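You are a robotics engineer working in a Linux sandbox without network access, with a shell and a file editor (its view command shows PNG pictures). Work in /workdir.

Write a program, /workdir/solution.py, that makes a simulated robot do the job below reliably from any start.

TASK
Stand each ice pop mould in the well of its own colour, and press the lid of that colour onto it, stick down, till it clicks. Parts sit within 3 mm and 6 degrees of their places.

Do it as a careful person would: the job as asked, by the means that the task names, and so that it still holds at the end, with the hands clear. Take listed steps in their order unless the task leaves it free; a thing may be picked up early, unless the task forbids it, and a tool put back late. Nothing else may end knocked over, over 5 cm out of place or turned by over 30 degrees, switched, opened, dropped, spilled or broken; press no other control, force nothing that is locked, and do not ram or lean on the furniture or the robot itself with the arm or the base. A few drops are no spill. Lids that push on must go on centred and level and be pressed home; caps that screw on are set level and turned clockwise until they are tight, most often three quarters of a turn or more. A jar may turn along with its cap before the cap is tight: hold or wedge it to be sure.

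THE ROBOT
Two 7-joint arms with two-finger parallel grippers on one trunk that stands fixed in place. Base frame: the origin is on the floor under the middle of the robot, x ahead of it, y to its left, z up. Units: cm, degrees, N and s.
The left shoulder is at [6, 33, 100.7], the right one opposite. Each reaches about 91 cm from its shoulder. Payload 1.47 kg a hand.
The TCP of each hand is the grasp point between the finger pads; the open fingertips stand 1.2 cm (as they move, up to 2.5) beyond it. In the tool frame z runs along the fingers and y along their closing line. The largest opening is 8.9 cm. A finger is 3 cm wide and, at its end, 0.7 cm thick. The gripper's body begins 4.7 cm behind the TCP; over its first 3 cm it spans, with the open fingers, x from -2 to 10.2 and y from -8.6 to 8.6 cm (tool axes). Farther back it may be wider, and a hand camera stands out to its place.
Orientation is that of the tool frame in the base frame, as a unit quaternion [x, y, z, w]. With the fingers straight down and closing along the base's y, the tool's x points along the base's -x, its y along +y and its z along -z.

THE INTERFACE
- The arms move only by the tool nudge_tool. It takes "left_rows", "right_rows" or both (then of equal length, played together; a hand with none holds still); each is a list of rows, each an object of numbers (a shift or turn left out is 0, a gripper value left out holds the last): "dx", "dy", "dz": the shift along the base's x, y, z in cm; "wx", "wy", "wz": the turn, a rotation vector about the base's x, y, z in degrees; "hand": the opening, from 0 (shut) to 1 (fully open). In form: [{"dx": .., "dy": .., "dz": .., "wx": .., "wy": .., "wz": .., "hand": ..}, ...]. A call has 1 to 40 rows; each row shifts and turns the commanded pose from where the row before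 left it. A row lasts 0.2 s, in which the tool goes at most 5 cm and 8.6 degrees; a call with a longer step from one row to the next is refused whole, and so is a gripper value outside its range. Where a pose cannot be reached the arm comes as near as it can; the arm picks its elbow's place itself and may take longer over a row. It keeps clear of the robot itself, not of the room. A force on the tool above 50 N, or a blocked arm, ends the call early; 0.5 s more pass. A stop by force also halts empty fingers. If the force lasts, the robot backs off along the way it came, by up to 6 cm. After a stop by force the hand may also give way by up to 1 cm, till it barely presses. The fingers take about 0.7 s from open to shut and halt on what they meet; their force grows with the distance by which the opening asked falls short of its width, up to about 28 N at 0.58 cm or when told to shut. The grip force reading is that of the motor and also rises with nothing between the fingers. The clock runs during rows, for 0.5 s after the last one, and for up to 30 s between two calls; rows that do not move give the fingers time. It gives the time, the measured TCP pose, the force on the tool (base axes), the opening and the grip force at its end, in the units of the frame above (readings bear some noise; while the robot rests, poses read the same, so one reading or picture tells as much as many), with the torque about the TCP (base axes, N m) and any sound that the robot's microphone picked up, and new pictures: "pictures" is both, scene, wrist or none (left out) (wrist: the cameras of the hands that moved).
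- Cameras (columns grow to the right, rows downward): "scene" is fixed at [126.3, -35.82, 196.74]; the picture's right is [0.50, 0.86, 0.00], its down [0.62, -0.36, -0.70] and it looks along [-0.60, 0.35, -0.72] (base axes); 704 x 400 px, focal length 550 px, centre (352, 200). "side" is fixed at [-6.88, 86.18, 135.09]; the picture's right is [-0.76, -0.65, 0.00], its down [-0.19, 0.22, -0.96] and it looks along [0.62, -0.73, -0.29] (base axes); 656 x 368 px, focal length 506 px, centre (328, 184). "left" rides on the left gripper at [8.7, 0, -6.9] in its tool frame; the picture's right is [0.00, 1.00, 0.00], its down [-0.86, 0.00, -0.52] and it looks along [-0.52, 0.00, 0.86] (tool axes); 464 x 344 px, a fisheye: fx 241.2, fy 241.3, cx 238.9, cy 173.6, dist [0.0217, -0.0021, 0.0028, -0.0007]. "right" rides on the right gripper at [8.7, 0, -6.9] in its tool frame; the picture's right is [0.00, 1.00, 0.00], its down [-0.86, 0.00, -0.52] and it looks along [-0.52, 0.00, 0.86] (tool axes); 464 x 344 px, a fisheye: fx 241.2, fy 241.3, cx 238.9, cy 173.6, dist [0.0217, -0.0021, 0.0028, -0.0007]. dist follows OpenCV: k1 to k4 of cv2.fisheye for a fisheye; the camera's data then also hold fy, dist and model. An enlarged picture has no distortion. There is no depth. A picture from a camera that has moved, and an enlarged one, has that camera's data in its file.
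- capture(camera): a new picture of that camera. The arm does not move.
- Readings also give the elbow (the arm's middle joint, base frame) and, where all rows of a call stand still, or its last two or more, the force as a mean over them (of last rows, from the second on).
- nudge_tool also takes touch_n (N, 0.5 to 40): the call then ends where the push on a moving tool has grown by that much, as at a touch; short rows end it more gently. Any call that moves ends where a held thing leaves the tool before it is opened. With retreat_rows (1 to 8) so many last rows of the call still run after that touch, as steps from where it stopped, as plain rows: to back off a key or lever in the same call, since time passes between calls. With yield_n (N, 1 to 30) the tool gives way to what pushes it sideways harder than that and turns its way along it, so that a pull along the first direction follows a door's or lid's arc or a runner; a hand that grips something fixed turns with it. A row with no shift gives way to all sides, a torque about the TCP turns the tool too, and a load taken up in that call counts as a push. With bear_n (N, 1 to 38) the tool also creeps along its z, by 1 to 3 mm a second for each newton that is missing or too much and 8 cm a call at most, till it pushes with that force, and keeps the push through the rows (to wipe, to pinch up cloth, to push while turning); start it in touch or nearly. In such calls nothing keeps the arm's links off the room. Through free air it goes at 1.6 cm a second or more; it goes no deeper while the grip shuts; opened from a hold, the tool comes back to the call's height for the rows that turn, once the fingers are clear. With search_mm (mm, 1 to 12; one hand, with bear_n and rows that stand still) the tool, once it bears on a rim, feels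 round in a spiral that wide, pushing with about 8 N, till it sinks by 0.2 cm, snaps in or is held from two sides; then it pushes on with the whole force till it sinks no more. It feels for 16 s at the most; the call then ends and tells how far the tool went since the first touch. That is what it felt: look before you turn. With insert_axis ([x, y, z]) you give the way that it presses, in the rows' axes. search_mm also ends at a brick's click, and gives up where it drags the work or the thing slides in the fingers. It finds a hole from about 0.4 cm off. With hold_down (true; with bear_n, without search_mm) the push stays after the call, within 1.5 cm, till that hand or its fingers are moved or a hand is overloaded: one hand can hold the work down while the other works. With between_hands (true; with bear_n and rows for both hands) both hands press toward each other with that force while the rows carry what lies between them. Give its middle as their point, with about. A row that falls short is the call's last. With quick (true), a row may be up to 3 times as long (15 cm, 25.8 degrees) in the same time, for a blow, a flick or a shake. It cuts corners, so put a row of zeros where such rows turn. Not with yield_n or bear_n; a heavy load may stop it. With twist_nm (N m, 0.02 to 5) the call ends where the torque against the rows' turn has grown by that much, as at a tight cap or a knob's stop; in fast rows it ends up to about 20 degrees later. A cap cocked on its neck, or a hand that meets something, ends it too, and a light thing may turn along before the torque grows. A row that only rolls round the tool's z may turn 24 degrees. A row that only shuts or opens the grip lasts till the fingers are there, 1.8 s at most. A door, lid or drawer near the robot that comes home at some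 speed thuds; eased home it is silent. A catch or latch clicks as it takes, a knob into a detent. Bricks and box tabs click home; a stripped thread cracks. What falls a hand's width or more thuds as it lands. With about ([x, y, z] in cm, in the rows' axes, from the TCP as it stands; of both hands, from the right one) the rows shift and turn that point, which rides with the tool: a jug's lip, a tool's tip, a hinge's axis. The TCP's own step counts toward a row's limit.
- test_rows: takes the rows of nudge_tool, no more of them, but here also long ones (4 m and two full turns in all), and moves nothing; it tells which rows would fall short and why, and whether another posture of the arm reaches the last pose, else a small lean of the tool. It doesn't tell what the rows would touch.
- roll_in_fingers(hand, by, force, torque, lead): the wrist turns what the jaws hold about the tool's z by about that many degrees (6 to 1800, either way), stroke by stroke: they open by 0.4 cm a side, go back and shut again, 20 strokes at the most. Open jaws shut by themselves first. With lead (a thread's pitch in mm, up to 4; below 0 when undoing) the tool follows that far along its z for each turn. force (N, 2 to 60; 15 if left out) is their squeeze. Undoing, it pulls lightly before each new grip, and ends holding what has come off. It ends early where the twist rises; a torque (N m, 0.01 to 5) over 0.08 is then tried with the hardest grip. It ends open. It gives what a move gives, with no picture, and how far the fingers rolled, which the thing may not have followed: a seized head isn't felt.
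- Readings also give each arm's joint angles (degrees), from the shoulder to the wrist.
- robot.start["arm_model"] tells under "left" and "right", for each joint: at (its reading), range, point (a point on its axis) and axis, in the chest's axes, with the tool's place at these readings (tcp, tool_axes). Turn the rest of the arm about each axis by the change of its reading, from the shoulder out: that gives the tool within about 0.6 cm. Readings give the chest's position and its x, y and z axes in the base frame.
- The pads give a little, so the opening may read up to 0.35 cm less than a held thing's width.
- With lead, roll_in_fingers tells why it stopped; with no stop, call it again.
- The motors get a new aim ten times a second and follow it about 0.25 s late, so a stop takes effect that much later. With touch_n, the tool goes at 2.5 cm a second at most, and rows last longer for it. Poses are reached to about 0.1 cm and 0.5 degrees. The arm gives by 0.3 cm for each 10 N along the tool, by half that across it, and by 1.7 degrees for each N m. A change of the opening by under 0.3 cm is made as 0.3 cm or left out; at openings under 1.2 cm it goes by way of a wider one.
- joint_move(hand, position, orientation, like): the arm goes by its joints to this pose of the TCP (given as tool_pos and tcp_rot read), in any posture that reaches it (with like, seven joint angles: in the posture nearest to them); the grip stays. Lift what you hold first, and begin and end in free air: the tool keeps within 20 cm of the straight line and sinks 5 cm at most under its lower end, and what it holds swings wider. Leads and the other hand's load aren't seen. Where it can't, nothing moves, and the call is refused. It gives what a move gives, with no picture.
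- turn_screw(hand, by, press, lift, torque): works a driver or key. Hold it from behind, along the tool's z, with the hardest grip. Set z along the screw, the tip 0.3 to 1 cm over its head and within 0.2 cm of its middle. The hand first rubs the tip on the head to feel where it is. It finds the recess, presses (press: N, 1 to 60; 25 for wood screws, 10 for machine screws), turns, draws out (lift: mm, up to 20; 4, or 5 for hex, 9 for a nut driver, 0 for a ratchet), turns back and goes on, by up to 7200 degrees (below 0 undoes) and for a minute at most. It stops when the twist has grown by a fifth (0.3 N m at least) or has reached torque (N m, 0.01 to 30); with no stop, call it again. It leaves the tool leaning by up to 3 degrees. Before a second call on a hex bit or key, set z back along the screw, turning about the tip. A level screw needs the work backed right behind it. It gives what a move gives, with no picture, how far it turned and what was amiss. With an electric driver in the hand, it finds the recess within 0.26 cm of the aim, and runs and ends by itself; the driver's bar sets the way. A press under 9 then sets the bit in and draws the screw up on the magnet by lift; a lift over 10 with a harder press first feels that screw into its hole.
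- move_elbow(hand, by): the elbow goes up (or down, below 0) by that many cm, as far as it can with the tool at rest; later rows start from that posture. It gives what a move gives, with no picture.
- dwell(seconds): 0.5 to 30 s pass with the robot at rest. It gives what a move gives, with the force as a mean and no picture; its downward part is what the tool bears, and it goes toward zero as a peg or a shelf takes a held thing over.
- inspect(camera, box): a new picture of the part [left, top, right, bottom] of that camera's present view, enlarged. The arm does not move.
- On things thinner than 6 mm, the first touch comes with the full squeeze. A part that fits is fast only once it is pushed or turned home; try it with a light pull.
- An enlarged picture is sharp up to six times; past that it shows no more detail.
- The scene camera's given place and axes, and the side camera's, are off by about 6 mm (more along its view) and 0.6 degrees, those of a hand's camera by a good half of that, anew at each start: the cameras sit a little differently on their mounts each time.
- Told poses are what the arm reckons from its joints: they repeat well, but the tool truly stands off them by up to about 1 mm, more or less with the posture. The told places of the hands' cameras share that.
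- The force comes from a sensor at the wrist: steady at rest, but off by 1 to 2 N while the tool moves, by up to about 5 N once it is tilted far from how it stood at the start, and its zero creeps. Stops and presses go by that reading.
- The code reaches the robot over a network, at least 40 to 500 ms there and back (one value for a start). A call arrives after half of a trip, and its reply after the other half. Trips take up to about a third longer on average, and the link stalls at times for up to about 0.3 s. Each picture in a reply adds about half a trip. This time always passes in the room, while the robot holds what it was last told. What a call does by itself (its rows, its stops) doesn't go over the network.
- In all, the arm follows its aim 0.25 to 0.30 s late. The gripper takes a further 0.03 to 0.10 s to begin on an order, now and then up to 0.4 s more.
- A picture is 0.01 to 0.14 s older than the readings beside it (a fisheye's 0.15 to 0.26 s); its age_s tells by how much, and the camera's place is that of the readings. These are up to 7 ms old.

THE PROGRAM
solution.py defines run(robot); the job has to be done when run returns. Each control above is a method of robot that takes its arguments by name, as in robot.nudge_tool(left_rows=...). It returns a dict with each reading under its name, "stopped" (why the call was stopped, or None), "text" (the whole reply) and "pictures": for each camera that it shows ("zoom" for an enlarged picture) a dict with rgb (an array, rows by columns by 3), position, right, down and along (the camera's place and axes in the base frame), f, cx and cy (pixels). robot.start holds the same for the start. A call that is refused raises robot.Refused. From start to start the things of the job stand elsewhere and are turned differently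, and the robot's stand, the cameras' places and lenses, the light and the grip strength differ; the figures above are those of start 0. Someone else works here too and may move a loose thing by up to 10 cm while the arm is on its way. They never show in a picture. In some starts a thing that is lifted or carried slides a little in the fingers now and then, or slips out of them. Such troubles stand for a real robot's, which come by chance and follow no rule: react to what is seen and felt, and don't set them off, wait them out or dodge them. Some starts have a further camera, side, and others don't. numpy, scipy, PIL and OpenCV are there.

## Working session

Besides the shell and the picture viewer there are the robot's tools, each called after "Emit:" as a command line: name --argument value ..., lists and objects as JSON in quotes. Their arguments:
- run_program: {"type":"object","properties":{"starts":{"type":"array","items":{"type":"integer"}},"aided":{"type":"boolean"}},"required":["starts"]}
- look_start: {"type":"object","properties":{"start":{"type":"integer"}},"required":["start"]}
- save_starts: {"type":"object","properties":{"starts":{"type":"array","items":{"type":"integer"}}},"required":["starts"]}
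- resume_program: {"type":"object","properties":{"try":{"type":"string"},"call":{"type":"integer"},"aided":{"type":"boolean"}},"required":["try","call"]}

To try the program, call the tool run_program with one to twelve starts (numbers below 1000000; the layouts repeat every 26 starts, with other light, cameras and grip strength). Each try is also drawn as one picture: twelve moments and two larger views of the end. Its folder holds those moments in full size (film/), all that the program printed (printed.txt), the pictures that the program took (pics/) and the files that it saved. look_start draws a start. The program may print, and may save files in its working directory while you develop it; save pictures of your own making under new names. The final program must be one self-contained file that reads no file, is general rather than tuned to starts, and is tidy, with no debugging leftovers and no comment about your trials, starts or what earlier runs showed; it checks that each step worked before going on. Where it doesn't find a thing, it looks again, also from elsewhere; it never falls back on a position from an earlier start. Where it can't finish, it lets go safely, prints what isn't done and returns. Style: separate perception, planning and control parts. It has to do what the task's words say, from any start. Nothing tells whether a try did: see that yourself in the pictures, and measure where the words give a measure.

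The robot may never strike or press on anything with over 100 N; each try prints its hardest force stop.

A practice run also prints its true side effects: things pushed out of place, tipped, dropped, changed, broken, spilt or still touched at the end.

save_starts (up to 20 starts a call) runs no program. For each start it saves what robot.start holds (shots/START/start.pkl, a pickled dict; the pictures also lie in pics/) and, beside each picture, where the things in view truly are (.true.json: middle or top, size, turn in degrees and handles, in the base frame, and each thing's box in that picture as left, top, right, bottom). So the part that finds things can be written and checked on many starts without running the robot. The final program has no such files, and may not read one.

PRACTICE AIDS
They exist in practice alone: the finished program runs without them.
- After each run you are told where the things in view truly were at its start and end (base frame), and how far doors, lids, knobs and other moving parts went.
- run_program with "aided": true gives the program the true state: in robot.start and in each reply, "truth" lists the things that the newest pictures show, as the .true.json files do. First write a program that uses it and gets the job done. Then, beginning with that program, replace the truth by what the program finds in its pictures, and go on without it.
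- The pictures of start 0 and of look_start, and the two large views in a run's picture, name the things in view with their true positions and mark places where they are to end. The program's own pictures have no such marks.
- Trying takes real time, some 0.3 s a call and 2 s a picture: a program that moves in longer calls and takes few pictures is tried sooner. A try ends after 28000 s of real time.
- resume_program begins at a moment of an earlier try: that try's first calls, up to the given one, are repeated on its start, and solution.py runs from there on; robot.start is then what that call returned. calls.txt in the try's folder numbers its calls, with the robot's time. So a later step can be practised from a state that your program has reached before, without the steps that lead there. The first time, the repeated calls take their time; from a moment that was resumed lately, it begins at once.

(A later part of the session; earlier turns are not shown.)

```bash
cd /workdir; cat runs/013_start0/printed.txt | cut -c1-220
```

```text
  38.6 c20 calibrate [ 0.02 -0.23 -0.08 -0.02  0.24 -0.35] [52.5   6.14 90.   -0.02  0.03 -3.32] 0.62 from [52.43  6.19 90.3   0.    0.   -4.  ]
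  61.6 c31 calibrate [-0.08  0.45 -0.37  0.45 -0.18 -0.64] [52.6   6.19 90.01 -0.02  0.05 -3.85] 0.67 from [52.7   6.12 89.85 -0.02  0.03 -4.32]
  61.6 c31 parts: missing [] seated [] cpu 4.9
       ('mould', 'pink') [59.72 35.09 90.01] axis [0. 0. 1.] yaw 27
       ('mould', 'blue') [64.09 21.14 90.01] axis [0. 0. 1.] yaw 12
       ('mould', 'green') [63.67 13.44 90.01] axis [0. 0. 1.] yaw 57
       ('mould', 'yellow') [51.35 34.29 90.01] axis [0. 0. 1.] yaw 109
       ('mould', 'red') [52.   23.62 90.01] axis [0. 0. 1.] yaw 167
       ('lid', 'pink') [ 58.38 -27.98  90.01] axis [0. 0. 1.] yaw -19
       ('lid', 'blue') [ 54.62 -17.38  90.01] axis [0. 0. 1.] yaw 6
       ('lid', 'green') [ 66.5  -17.88  90.01] axis [0. 0. 1.] yaw -6
       ('lid', 'yellow') [ 51.99 -10.18  90.01] axis [0. 0. 1.] yaw -167
       ('lid', 'red') [63.14 -7.32 90.01] axis [0. 0. 1.] yaw 164
  61.6 c31 PLAN ('mould', 'pink') Fetch  0.42 left 2.76 [59.72 35.09 98.24] [ 0.89  0.46 -0.  ] [-0. -0. -1.] [ 59.72  35.09 110.24] [-2. 13.  0. 78.  0. 89. 25.] cpu 1.7
  73.7 c34     measure_loose ('mould', 'pink') p15 [ -0.13  -0.14   0.02   0.08   0.06 -11.3 ] 0.88 n1 cpu 0.0
  80.8 c36    feel left 0.00 off [ 0.02 -0.02 -0.07  0.19 -0.36 -0.04]
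  82.2 c37    grip 2.72 of 2.76 [ 0.  -0.3  0.1]
  84.2 c38 PLAN ('mould', 'pink') Visit  0.09 [52.02 -2.59 99.28] [ 1.   -0.07 -0.  ] [-0. -0. -1.] [ 52.02  -2.59 110.24] [38. 24.  0. 62.  0. 93. 34.] cpu 0.0
  87.0 c41     measure_load ('mould', 'pink') p17 [-0.1   0.01 -0.12  0.05 -0.63 -0.04] 0.72 n1 cpu 0.0
  87.0 c42     measure_rack ('well', 'pink') p18 [-0.01  0.02  0.02  0.    0.    0.01] 0.61 n5 cpu 0.6
  96.3 c44    feel left 0.48 off [ 0.02 -0.06  0.48 -0.01  0.24 -0.37]
  99.7 c47     measure_seated ('mould', 'pink') p19 [ 0.12 -0.03  0.01  0.07 -0.37 -0.23] 0.94 n1 cpu 0.0
  99.7 c47 PLAN ('mould', 'blue') Fetch  0.77 left 2.76 [64.09 21.14 98.24] [ 0.98  0.21 -0.  ] [-0. -0. -1.] [ 64.09  21.14 110.26] [12. 28.  0. 57.  0. 95. 24.] cpu 2.1
 105.0 c50     measure_loose ('mould', 'blue') p21 [-0.19 -0.21  0.02  0.05 -0.04 -5.08] 0.82 n1 cpu 0.0
 111.6 c52    feel left 0.00 off [ 0.03 -0.03 -0.14 -0.4   0.14 -0.27]
 113.3 c53    grip 2.72 of 2.76 [-0.1  0.1  0. ]
 115.3 c54 PLAN ('mould', 'blue') Visit  0.62 [52.31  1.82 99.29] [ 1.   -0.07 -0.  ] [-0. -0. -1.] [ 52.31   1.82 110.26] [34. 18.  0. 71.  0. 90. 30.] cpu 0.0
 116.9 c57     measure_load ('mould', 'blue') p23 [-0.12  0.02 -0.12 -0.13 -0.22  0.09] 0.75 n1 cpu 0.0
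 116.9 c58     measure_rack ('well', 'pink') p24 [ 0.04 -0.03  0.    0.    0.    0.4 ] 0.61 n5 cpu 0.6
 125.3 c60    feel left 0.48 off [ 0.02 -0.    0.48 -0.23 -0.16 -0.1 ]
 128.7 c63     measure_seated ('mould', 'blue') p25 [ 0.18  0.02  0.    0.05 -0.42  0.11] 0.99 n1 cpu 0.0
 128.7 c63 PLAN ('mould', 'green') Fetch  0.86 left 4.56 [63.67 13.44 98.24] [ 0.81 -0.52  0.26] [ 0.22 -0.14 -0.97] [ 63.67  13.44 110.26] [ 17.  15.   0.  81.   4.  70. -16.] cpu 1.9
 133.9 c66     measure_loose ('mould', 'green') p27 [ 0.03 -0.09  0.03  0.04 -0.01 11.97] 0.83 n1 cpu 0.1
 141.0 c68    feel left 0.00 off [0.05 0.02 0.   0.01 0.17 0.46]
 143.0 c69    grip 4.51 of 4.56 [-0.3 -0.4 -0.1]
 145.0 c70 PLAN ('mould', 'green') Visit  0.12 [52.64  6.17 99.29] [-0.06 -0.96  0.26] [-0.02 -0.26 -0.97] [ 52.64   6.17 110.26] [ 24.   7.   0.  88.  14.  79. -72.] cpu 0.0
 147.6 c73     measure_load ('mould', 'green') p29 [-0.09  0.02 -0.01 -0.12  0.07 -0.08] 0.88 n1 cpu 0.1
 147.6 c74     measure_rack ('well', 'pink') p30 [ 0.1   0.03  0.   -0.    0.    0.6 ] 0.55 n5 cpu 0.6
 155.9 c76    feel left 0.00 off [-0.01 -0.03  0.16  0.08 -0.05 -0.04]
 159.4 c79     measure_seated ('mould', 'green') p31 [ 0.06 -0.07 -0.02 -0.3  -0.07 -0.2 ] 0.97 n1 cpu 0.1
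 159.4 c79 PLAN ('mould', 'yellow') Fetch  0.67 left 4.56 [51.35 34.29 98.24] [ 0.95  0.32 -0.  ] [-0. -0. -1.] [ 51.35  34.29 110.26] [ -2.  -4.   0. 100.   0.  85.  17.] cpu 1.7
 165.1 c82     measure_loose ('mould', 'yellow') p33 [-0.02 -0.09  0.02  0.04  0.04  1.53] 0.97 n1 cpu 0.1
 171.7 c84    feel left 0.00 off [-0.07  0.03 -0.05 -0.19  0.17  0.06]
 173.9 c85    grip 4.51 of 4.56 [-0.2  0.   0.5]
 176.0 c86 PLAN ('mould', 'yellow') Visit  0.14 [52.97 10.59 99.29] [-0.05 -1.    0.  ] [-0. -0. -1.] [ 52.97  10.59 110.26] [ 26.   9.   0.  83.   0.  87. -67.] cpu 0.0
 178.8 c89     measure_load ('mould', 'yellow') p35 [-0.05  0.01 -0.06 -0.21 -0.06 -0.03] 0.74 n1 cpu 0.1
 178.8 c90     measure_rack ('well', 'pink') p36 [ 0.01  0.03 -0.03 -0.    0.   -0.03] 0.44 n5 cpu 0.6
 187.2 c92    feel left 0.54 off [-0.01 -0.    0.54  0.09  0.33  0.15]
 190.7 c95     measure_seated ('mould', 'yellow') p37 [ 0.05  0.03  0.03 -0.14 -0.12  0.01] 0.96 n1 cpu 0.1
 190.7 c95 PLAN ('mould', 'red') Fetch  0.55 left 4.56 [52.   23.62 98.24] [-0.22 -0.98 -0.  ] [ 0.  0. -1.] [ 52.    23.62 110.23] [ 12.  -1.   0.  96.   0.  85. -91.] cpu 2.2
 195.8 c98     measure_loose ('mould', 'red') p39 [ 0.23 -0.21  0.   -0.03 -0.04  4.94] 0.79 n1 cpu 0.0
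 202.4 c100    feel left 0.00 off [-0.04 -0.04 -0.05  0.09 -0.2  -0.08]
 204.6 c101    grip 4.51 of 4.56 [-0.3  0.   0.5]
 206.6 c102 PLAN ('mould', 'red') Visit  0.02 [53.2  15.01 99.26] [-0.05 -1.    0.  ] [-0. -0. -1.] [ 53.2   15.01 110.23] [ 21.   6.   0.  88.   0.  87. -72.] cpu 0.0
 208.2 c105     measure_load ('mould', 'red') p41 [-0.02  0.01 -0.06 -0.33 -0.18 -0.06] 0.68 n7 cpu 0.4
 208.2 c106     measure_rack ('well', 'pink') p42 [ 0.01 -0.07  0.    0.   -0.   -0.21] 0.46 n5 cpu 0.6
 217.0 c108    feel left 0.53 off [ 0.02  0.07  0.52  0.13  0.03 -0.26]
 220.5 c111     measure_seated ('mould', 'red') p43 [ 0.1   0.08  0.01 -0.28 -0.13 -0.35] 0.97 n1 cpu 0.1
 220.5 c111 PLAN ('lid', 'pink') Fetch  0.89 right 0.44 [ 58.38 -27.98  98.64] [ 0.95 -0.33 -0.  ] [-0.  0. -1.] [ 58.38 -27.98 110.63] [ 5. 11.  0. 81. -0. 88. 25.] cpu 2.2
 229.1 c115     measure_loose ('lid', 'pink') p45 [-0.09 -0.02 -0.07  0.24  0.06  0.13] 0.76 n1 cpu 0.1
 237.0 c117    feel left 0.00 off [-0.02 -0.02 -0.03  0.32 -0.15 -0.29]
 238.6 c118    grip 0.45 of 0.44 [-0.7  0.4  0. ]
 240.7 c119 PLAN ('lid', 'pink') Handover  0.73 2.18 [0. 0. 1.] [ 58.    -8.63 112.  ] [-0.  1.  0.] [ -0.  15.   0. 108.  90.  90.  13.] cpu 1.2
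 240.7 c119    via 1
 249.3 c123     measure_load ('lid', 'pink') p46 [-0.04 -0.04 -0.07 -0.03  0.07  0.19] 0.62 n7 cpu 0.8
 255.7 c125    feel left 0.00 off [-0.04 -0.06  0.02  0.23 -0.19  0.4 ]
 257.2 c126    grip 1.96 of 2.18 [-0.6 -0.2  0.1]
 263.8 c129 PLAN ('lid', 'pink') Visit  0.41 [ 52.3   -2.63 102.46] [ 1.   -0.05 -0.  ] [-0. -0. -1.] [ 47.55   1.03 111.16] [38. 11.  0. 80.  0. 89. 34.] cpu 1.1
 268.1 c132     measure_load ('lid', 'pink') p48 [-0.11  0.01  0.04  0.15 -0.19  0.32] 0.73 n1 cpu 0.1
 268.1 c133     measure_seated ('mould', 'pink') p49 [ 0.02  0.02 -0.    0.31 -0.26 -0.53] 0.94 n1 cpu 0.1
 276.6 c135    feel left 0.00 off [ 0.06 -0.01 -0.11  0.11 -0.05 -0.15]
 278.6 c136      set_on off [-0.05 -0.06  0.43 -0.35  0.19  0.31] F [-0.4 -0.3 10.9] open 2.13
 281.9 c138      set_on off [ 0.01 -0.01  0.46 -0.35  0.19 -0.26] F [-1.9  1.5 10.3] open 2.13
 285.4 c140      set_on off [ 0.01 -0.04  0.44 -0.14 -0.62  0.31] F [-1.5  0.4  9.3] open 2.13
 288.8 c142      set_on off [-0.09 -0.02  0.45 -0.12  0.07 -0.26] F [-2.4  0.8 12.2] open 2.13
 292.5 c144      set_on off [-0.03 -0.07  0.46 -0.47 -0.04  0.19] F [-0.8 -0.6  9.5] open 2.13
 296.0 c146      set_on off [ 0.01  0.03  0.46 -0.01 -0.05  0.31] F [-2.4  1.8 11.9] open 2.13
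 299.4 c148      set_on off [-0.08  0.04  0.47 -0.23  0.07 -0.15] F [-2.4  1.3 10.8] open 2.13
 303.1 c150      set_on off [ 0.   -0.01  0.45 -0.35  0.08 -0.15] F [-2.4  0.9 10.6] open 2.13
 304.2 c151      press [ 52.37  -2.66 103.13 179.8   -5.39   0.36] F [-1.  -0.8 13. ] open 2.13
 305.7 c152      press [ 52.31  -2.67 102.98 179.57  -5.57   0.18] F [-0.8 -0.7 23.5] open 2.13
 307.1 c153      press [ 52.32  -2.69 102.95 179.68  -5.57   0.18] F [ 0.3 -1.1 31.3] open 2.13
 308.6 c154      press [ 52.32  -2.72 102.93 179.69  -5.39  -0.54] F [ 0.5 -0.3 39.9] open 2.13
 310.4 c155      press [ 52.37  -2.72 102.98 179.68  -5.57   0.18] F [-0.2 -0.2  0.1] open 2.13
 313.7 c157      set_on off [ 0.03  0.01 -0.13 -0.01 -0.16  0.31] F [ 0.2 -0.2  4. ] open 2.13
 317.2 c159      set_on off [ 0.16  0.02  0.47 -0.03 -0.85 -0.15] F [-0.5  1.1 10.7] open 2.13
 320.6 c161      set_on off [-0.04  0.05 -0.13 -0.01 -0.16  0.31] F [-0.1 -0.5  4. ] open 2.13
 322.1 c162      press [ 52.37  -2.56 102.5  179.94  -4.5    1.08] F [-0.1 -0.1 11.8] open 2.13
 323.5 c163      press [ 52.36  -2.58 102.45 179.83  -4.5    1.08] F [-0.3  0.2 22.4] open 2.13
 325.2 c164   ! nudge_tool ['heard: snap'] None
 325.2 c164      press [  52.45   -2.6   102.37 -179.81    4.5    -2.34] F [-1.1  0.2 32.3] open 2.13
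 326.9 c165      press [  52.43   -2.61  102.42 -179.81    4.5    -2.52] F [-0.7  0.3  2.4] open 2.13
 330.8 c168     measure_seated ('lid', 'pink') p50 [ 0.03  0.06  0.    0.19 -0.15  0.13] 0.73 n1 cpu 0.1
 330.8 c168 PLAN ('lid', 'blue') Fetch  0.94 right 0.44 [ 54.62 -17.38  98.64] [ 0.99  0.11 -0.  ] [-0. -0. -1.] [ 54.62 -17.38 113.61] [18.  9.  0. 79. -0. 93. 11.] cpu 3.0
 340.3 c172     measure_loose ('lid', 'blue') p52 [ -0.05   0.09  -0.05   0.1    0.11 -14.27] 0.69 n7 cpu 0.6
 340.3 c172 PLAN ('lid', 'blue') Fetch  0.95 right 0.44 [ 54.58 -17.3   98.59] [ 0.99 -0.14 -0.  ] [-0.  0. -1.] [ 54.58 -17.3  113.62] [18.  9.  0. 78.  0. 93. 26.] cpu 3.2
 348.2 c175     measure_loose ('lid', 'blue') p54 [ 0.02 -0.   -0.04  0.11  0.03  0.15] 0.68 n7 cpu 0.6
 356.0 c177    feel left 0.00 off [-0.06 -0.01 -0.01  0.16  0.42 -0.25]
 357.4 c178    grip 0.45 of 0.44 [-0.6  0.7 -0.1]
 359.4 c179   ! nudge_tool [] stopped in row 6 (right hand): the held thing left the tool; the commanded pose is now the measured one
Setback: the blue lid slipped out of the right hand.
 378.0 c190 parts: missing [] seated [('lid', 'pink'), ('mould', 'blue'), ('mould', 'green'), ('mould', 'pink'), ('mould', 'red'), ('mould', 'yellow')] cpu 2.0
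       ('lid', 'green') [ 66.5  -17.88  90.01] axis [0. 0. 1.] yaw -6
       ('lid', 'yellow') [ 51.99 -10.18  90.01] axis [0. 0. 1.] yaw -167
       ('lid', 'blue') [ 56.12 -16.57  91.03] axis [0.43 0.88 0.21] yaw 154
       ('lid', 'red') [63.12 -7.38 89.97] axis [0. 0. 1.] yaw 153
 378.0 c190 PLAN ('lid', 'blue') NoneType  None cpu 4.5
Setback: there is no way to get the blue lid to its place.
 408.3 c200 parts: missing [] seated [('lid', 'pink'), ('mould', 'blue'), ('mould', 'green'), ('mould', 'pink'), ('mould', 'red'), ('mould', 'yellow')] cpu 2.0
       ('lid', 'green') [ 66.5  -17.88  90.01] axis [0. 0. 1.] yaw -6
       ('lid', 'yellow') [ 51.99 -10.18  90.01] axis [0. 0. 1.] yaw -167
       ('lid', 'blue') [ 56.01 -16.61  91.02] axis [0.45 0.87 0.21] yaw 153
       ('lid', 'red') [63.04 -7.35 89.96] axis [0. 0. 1.] yaw 150
 408.3 c200 PLAN ('lid', 'blue') NoneType  None cpu 4.7
Setback: there is no way to get the blue lid to its place.
 439.8 c210 parts: missing [] seated [('lid', 'pink'), ('mould', 'blue'), ('mould', 'green'), ('mould', 'pink'), ('mould', 'red'), ('mould', 'yellow')] cpu 2.0
       ('lid', 'green') [ 66.5  -17.88  90.01] axis [0. 0. 1.] yaw -6
       ('lid', 'yellow') [ 51.99 -10.18  90.01] axis [0. 0. 1.] yaw -167
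       ('lid', 'blue') [ 56.16 -16.56  91.  ] axis [0.43 0.88 0.21] yaw 154
       ('lid', 'red') [63.04 -7.32 89.93] axis [0. 0. 1.] yaw -19
 439.8 c210 PLAN ('lid', 'blue') NoneType  None cpu 4.4
Setback: there is no way to get the blue lid to its place.
 470.1 c220 parts: missing [] seated [('lid', 'pink'), ('mould', 'blue'), ('mould', 'green'), ('mould', 'pink'), ('mould', 'red'), ('mould', 'yellow')] cpu 1.9
       ('lid', 'green') [ 66.5  -17.88  90.01] axis [0. 0. 1.] yaw -6
       ('lid', 'yellow') [ 51.99 -10.18  90.01] axis [0. 0. 1.] yaw -167
       ('lid', 'blue') [ 56.11 -16.67  91.  ] axis [0.43 0.88 0.21] yaw 154
       ('lid', 'red') [63.04 -7.32 89.93] axis [0. 0. 1.] yaw -26
 470.1 c220 PLAN ('lid', 'blue') NoneType  None cpu 4.3
Setback: there is no way to get the blue lid to its place.
 501.2 c230 parts: missing [] seated [('lid', 'pink'), ('mould', 'blue'), ('mould', 'green'), ('mould', 'pink'), ('mould', 'red'), ('mould', 'yellow')] cpu 1.9
       ('lid', 'green') [ 66.5  -17.88  90.01] axis [0. 0. 1.] yaw -6
       ('lid', 'yellow') [ 51.99 -10.18  90.01] axis [0. 0. 1.] yaw -167
       ('lid', 'blue') [ 56.07 -16.68  90.99] axis [0.43 0.88 0.21] yaw 154
       ('lid', 'red') [63.02 -7.38 89.92] axis [0. 0. 1.] yaw -32
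 501.2 c230 PLAN ('lid', 'blue') NoneType  None cpu 4.3
Setback: there is no way to get the blue lid to its place.
 529.8 c240 parts: missing [] seated [('lid', 'pink'), ('mould', 'blue'), ('mould', 'green'), ('mould', 'pink'), ('mould', 'red'), ('mould', 'yellow')] cpu 1.9
       ('lid', 'green') [ 66.5  -17.88  90.01] axis [0. 0. 1.] yaw -6
       ('lid', 'yellow') [ 51.99 -10.18  90.01] axis [0. 0. 1.] yaw -167
       ('lid', 'blue') [ 56.11 -16.56  90.98] axis [0.43 0.88 0.21] yaw 154
       ('lid', 'red') [63.15 -7.41 89.92] axis [0. 0. 1.] yaw 150
 529.8 c240 PLAN ('lid', 'blue') NoneType  None cpu 4.3
Setback: there is no way to get the blue lid to its place.
 561.0 c250 parts: missing [] seated [('lid', 'pink'), ('mould', 'blue'), ('mould', 'green'), ('mould', 'pink'), ('mould', 'red'), ('mould', 'yellow')] cpu 1.9
       ('lid', 'green') [ 66.5  -17.88  90.01] axis [0. 0. 1.] yaw -6
       ('lid', 'yellow') [ 51.99 -10.18  90.01] axis [0. 0. 1.] yaw -167
       ('lid', 'blue') [ 56.18 -16.46  90.96] axis [0.45 0.87 0.21] yaw 153
       ('lid', 'red') [63.02 -7.38 89.9 ] axis [0. 0. 1.] yaw -26
 561.0 c250 PLAN ('lid', 'green') Fetch  1.07 right 0.44 [ 66.5  -17.88  98.64] [ 0.96 -0.11  0.26] [ 0.26 -0.03 -0.97] [ 66.5  -17.88 110.53] [16. 19.  0. 74. -6. 73. 24.] cpu 1.9
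 572.9 c253     measure_loose ('lid', 'green') p84 [ 0.08 -0.07 -0.02 -0.04  0.08 -2.72] 0.70 n7 cpu 0.7
 580.5 c255    feel left 0.00 off [ 0.    0.04 -0.05 -0.13 -0.17 -0.09]
 582.2 c256    grip 0.45 of 0.44 [-0.3  0.6 -0.1]
 584.5 c257 PLAN ('lid', 'green') Handover  0.73 2.18 [0. 0. 1.] [ 58.    -8.63 111.9 ] [ 0.18  0.97 -0.18] [  3.   4.   0. 115.  87.  73.  17.] cpu 1.1
 584.5 c257    via 1
 593.0 c261     measure_load ('lid', 'green') p85 [-0.   -0.04 -0.1  -0.26 -0.07  0.09] 0.68 n7 cpu 0.9
 599.7 c263    feel left 0.00 off [ 0.01  0.01 -0.09 -0.11  0.18  0.32]
 601.5 c264    grip 1.96 of 2.18 [-0.4 -0.1 -0.2]
 608.1 c267 PLAN ('lid', 'green') Visit  0.38 [ 52.56   6.2  102.36] [ 1.   -0.05 -0.  ] [-0. -0. -1.] [ 47.36   9.19 114.04] [30.  2.  0. 86.  0. 92. 27.] cpu 1.1
 612.3 c270     measure_load ('lid', 'green') p87 [-0.13  0.    0.08  0.4   0.05 -0.02] 0.70 n7 cpu 0.6
 612.3 c271     measure_seated ('mould', 'green') p88 [ 0.24 -0.06  0.08  0.2  -0.11 -0.54] 0.95 n1 cpu 0.1
 621.4 c273    feel left 0.00 off [ 0.09 -0.01 -0.15 -0.    0.12 -0.16]
 623.5 c274      set_on off [-0.07 -0.04 -0.07 -0.12 -0.11  0.3 ] F [-0.6  0.1  4. ] open 2.13
 625.1 c275      press [ 52.87   6.06 102.59 179.71  -4.85  -0.18] F [-0.5  0.3 13.1] open 2.13
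 626.5 c276   ! nudge_tool ['heard: snap'] None
 626.5 c276      press [ 52.82   6.1  102.47 179.59  -4.85  -0.18] F [-0.2 -0.1 20.4] open 2.13
 627.8 c277      press [ 52.83   6.1  102.51 179.59  -4.85  -0.54] F [-0.4 -0.2  0.6] open 2.13
 632.0 c280     measure_seated ('lid', 'green') p89 [ 0.28  0.01  0.05  0.24 -0.52 -0.29] 0.76 n1 cpu 0.1
 632.0 c280 PLAN ('lid', 'yellow') Fetch  1.25 right 0.44 [ 51.99 -10.18  98.64] [ 0.97  0.23 -0.  ] [-0. -0. -1.] [ 51.99 -10.18 113.51] [26.  9.  0. 78. -0. 93. 13.] cpu 3.9
 641.7 c284     measure_loose ('lid', 'yellow') p91 [ 0.09  0.11 -0.04  0.16  0.16 -4.16] 0.70 n7 cpu 0.6
 649.5 c286    feel left 0.00 off [ 0.01  0.03 -0.06  0.18 -0.12  0.16]
 651.1 c287    grip 0.45 of 0.44 [0.2 0.7 0. ]
 653.3 c288 PLAN ('lid', 'yellow') Handover  0.91 2.18 [0. 0. 1.] [ 58.    -8.63 111.9 ] [-0.  1.  0.] [ -0.  15.   0. 108.  90.  90.  13.] cpu 2.3
 653.3 c288    via 1
 664.4 c292     measure_load ('lid', 'yellow') p92 [-0.05 -0.11 -0.06  0.07  0.17  0.21] 0.60 n7 cpu 0.9
 670.9 c294    feel left 0.00 off [ 0.06 -0.06 -0.08  0.32  0.05 -0.29]
 672.4 c295    grip 1.96 of 2.18 [-1.3  0.1 -0.1]
 678.5 c298 PLAN ('lid', 'yellow') Visit  0.59 [ 52.78  10.59 102.35] [ 1.   -0.05 -0.  ] [-0. -0. -1.] [ 47.37  13.19 114.04] [26. -2.  0. 91.  0. 91. 23.] cpu 2.1
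 683.9 c301     measure_load ('lid', 'yellow') p94 [-0.14  0.02  0.05 -0.16  0.48  0.47] 0.71 n1 cpu 0.1
 683.9 c302     measure_seated ('mould', 'yellow') p95 [ 0.25  0.05  0.06 -0.23  0.13 -0.24] 0.95 n1 cpu 0.1
 692.7 c304    feel left 0.00 off [ 0.   -0.01 -0.08  0.3   0.02  0.31]
 694.7 c305      set_on off [-0.01 -0.01  0.42 -0.15  0.37 -0.15] F [-2.4  1.1 11.9] open 2.13
 698.2 c307      set_on off [-0.05  0.02  0.47 -0.04  0.37  0.2 ] F [-2.6  0.4 11.6] open 2.13
 701.6 c309      set_on off [-0.   -0.03 -0.08 -0.28 -0.2  -0.26] F [ 0.5 -0.1  4.8] open 2.13
 703.0 c310      press [ 52.89  10.64 102.54 179.71  -4.49  -0.72] F [ 0.2 -0.1 12.6] open 2.13
 704.5 c311      press [ 52.86  10.62 102.51 179.83  -4.32  -0.36] F [ 0.6  0.5 22.4] open 2.13
 706.0 c312   ! nudge_tool ['heard: snap'] None
 706.0 c312      press [ 52.91  10.68 102.42 179.6   -4.49  -0.36] F [ 0.9 -0.7 30. ] open 2.13
 707.6 c313      press [ 52.89  10.68 102.47 179.6   -4.49  -0.36] F [-0.2 -0.3  1.5] open 2.13
 712.6 c316     measure_seated ('lid', 'yellow') p96 [ 0.18  0.01  0.06  0.29 -0.29 -0.54] 0.68 n5 cpu 0.5
 712.6 c316 PLAN ('lid', 'red') NoneType  None cpu 4.9
Setback: there is no way to get the red lid to its place.
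 734.6 c325 parts: missing [('mould', 'yellow')] seated [('lid', 'green'), ('lid', 'pink'), ('lid', 'yellow'), ('mould', 'blue'), ('mould', 'green'), ('mould', 'pink'), ('mould', 'red')] cpu 2.0
       ('lid', 'blue') [ 56.27 -16.51  90.95] axis [0.43 0.88 0.21] yaw 154
       ('lid', 'red') [63.02 -7.38 89.89] axis [0. 0. 1.] yaw -32
 769.9 c339 parts: missing [('mould', 'pink'), ('mould', 'green'), ('mould', 'yellow'), ('mould', 'red')] seated [('lid', 'green'), ('lid', 'pink'), ('lid', 'yellow'), ('mould', 'blue')] cpu 4.6
       ('lid', 'blue') [ 56.02 -16.52  90.95] axis [0.45 0.87 0.21] yaw 153
       ('lid', 'red') [63.09 -7.28 89.88] axis [0. 0. 1.] yaw -29
Not done: pink mould, green mould, yellow mould, red mould, blue lid, red lid
 786.6 c340 cpu 139.26513479
```

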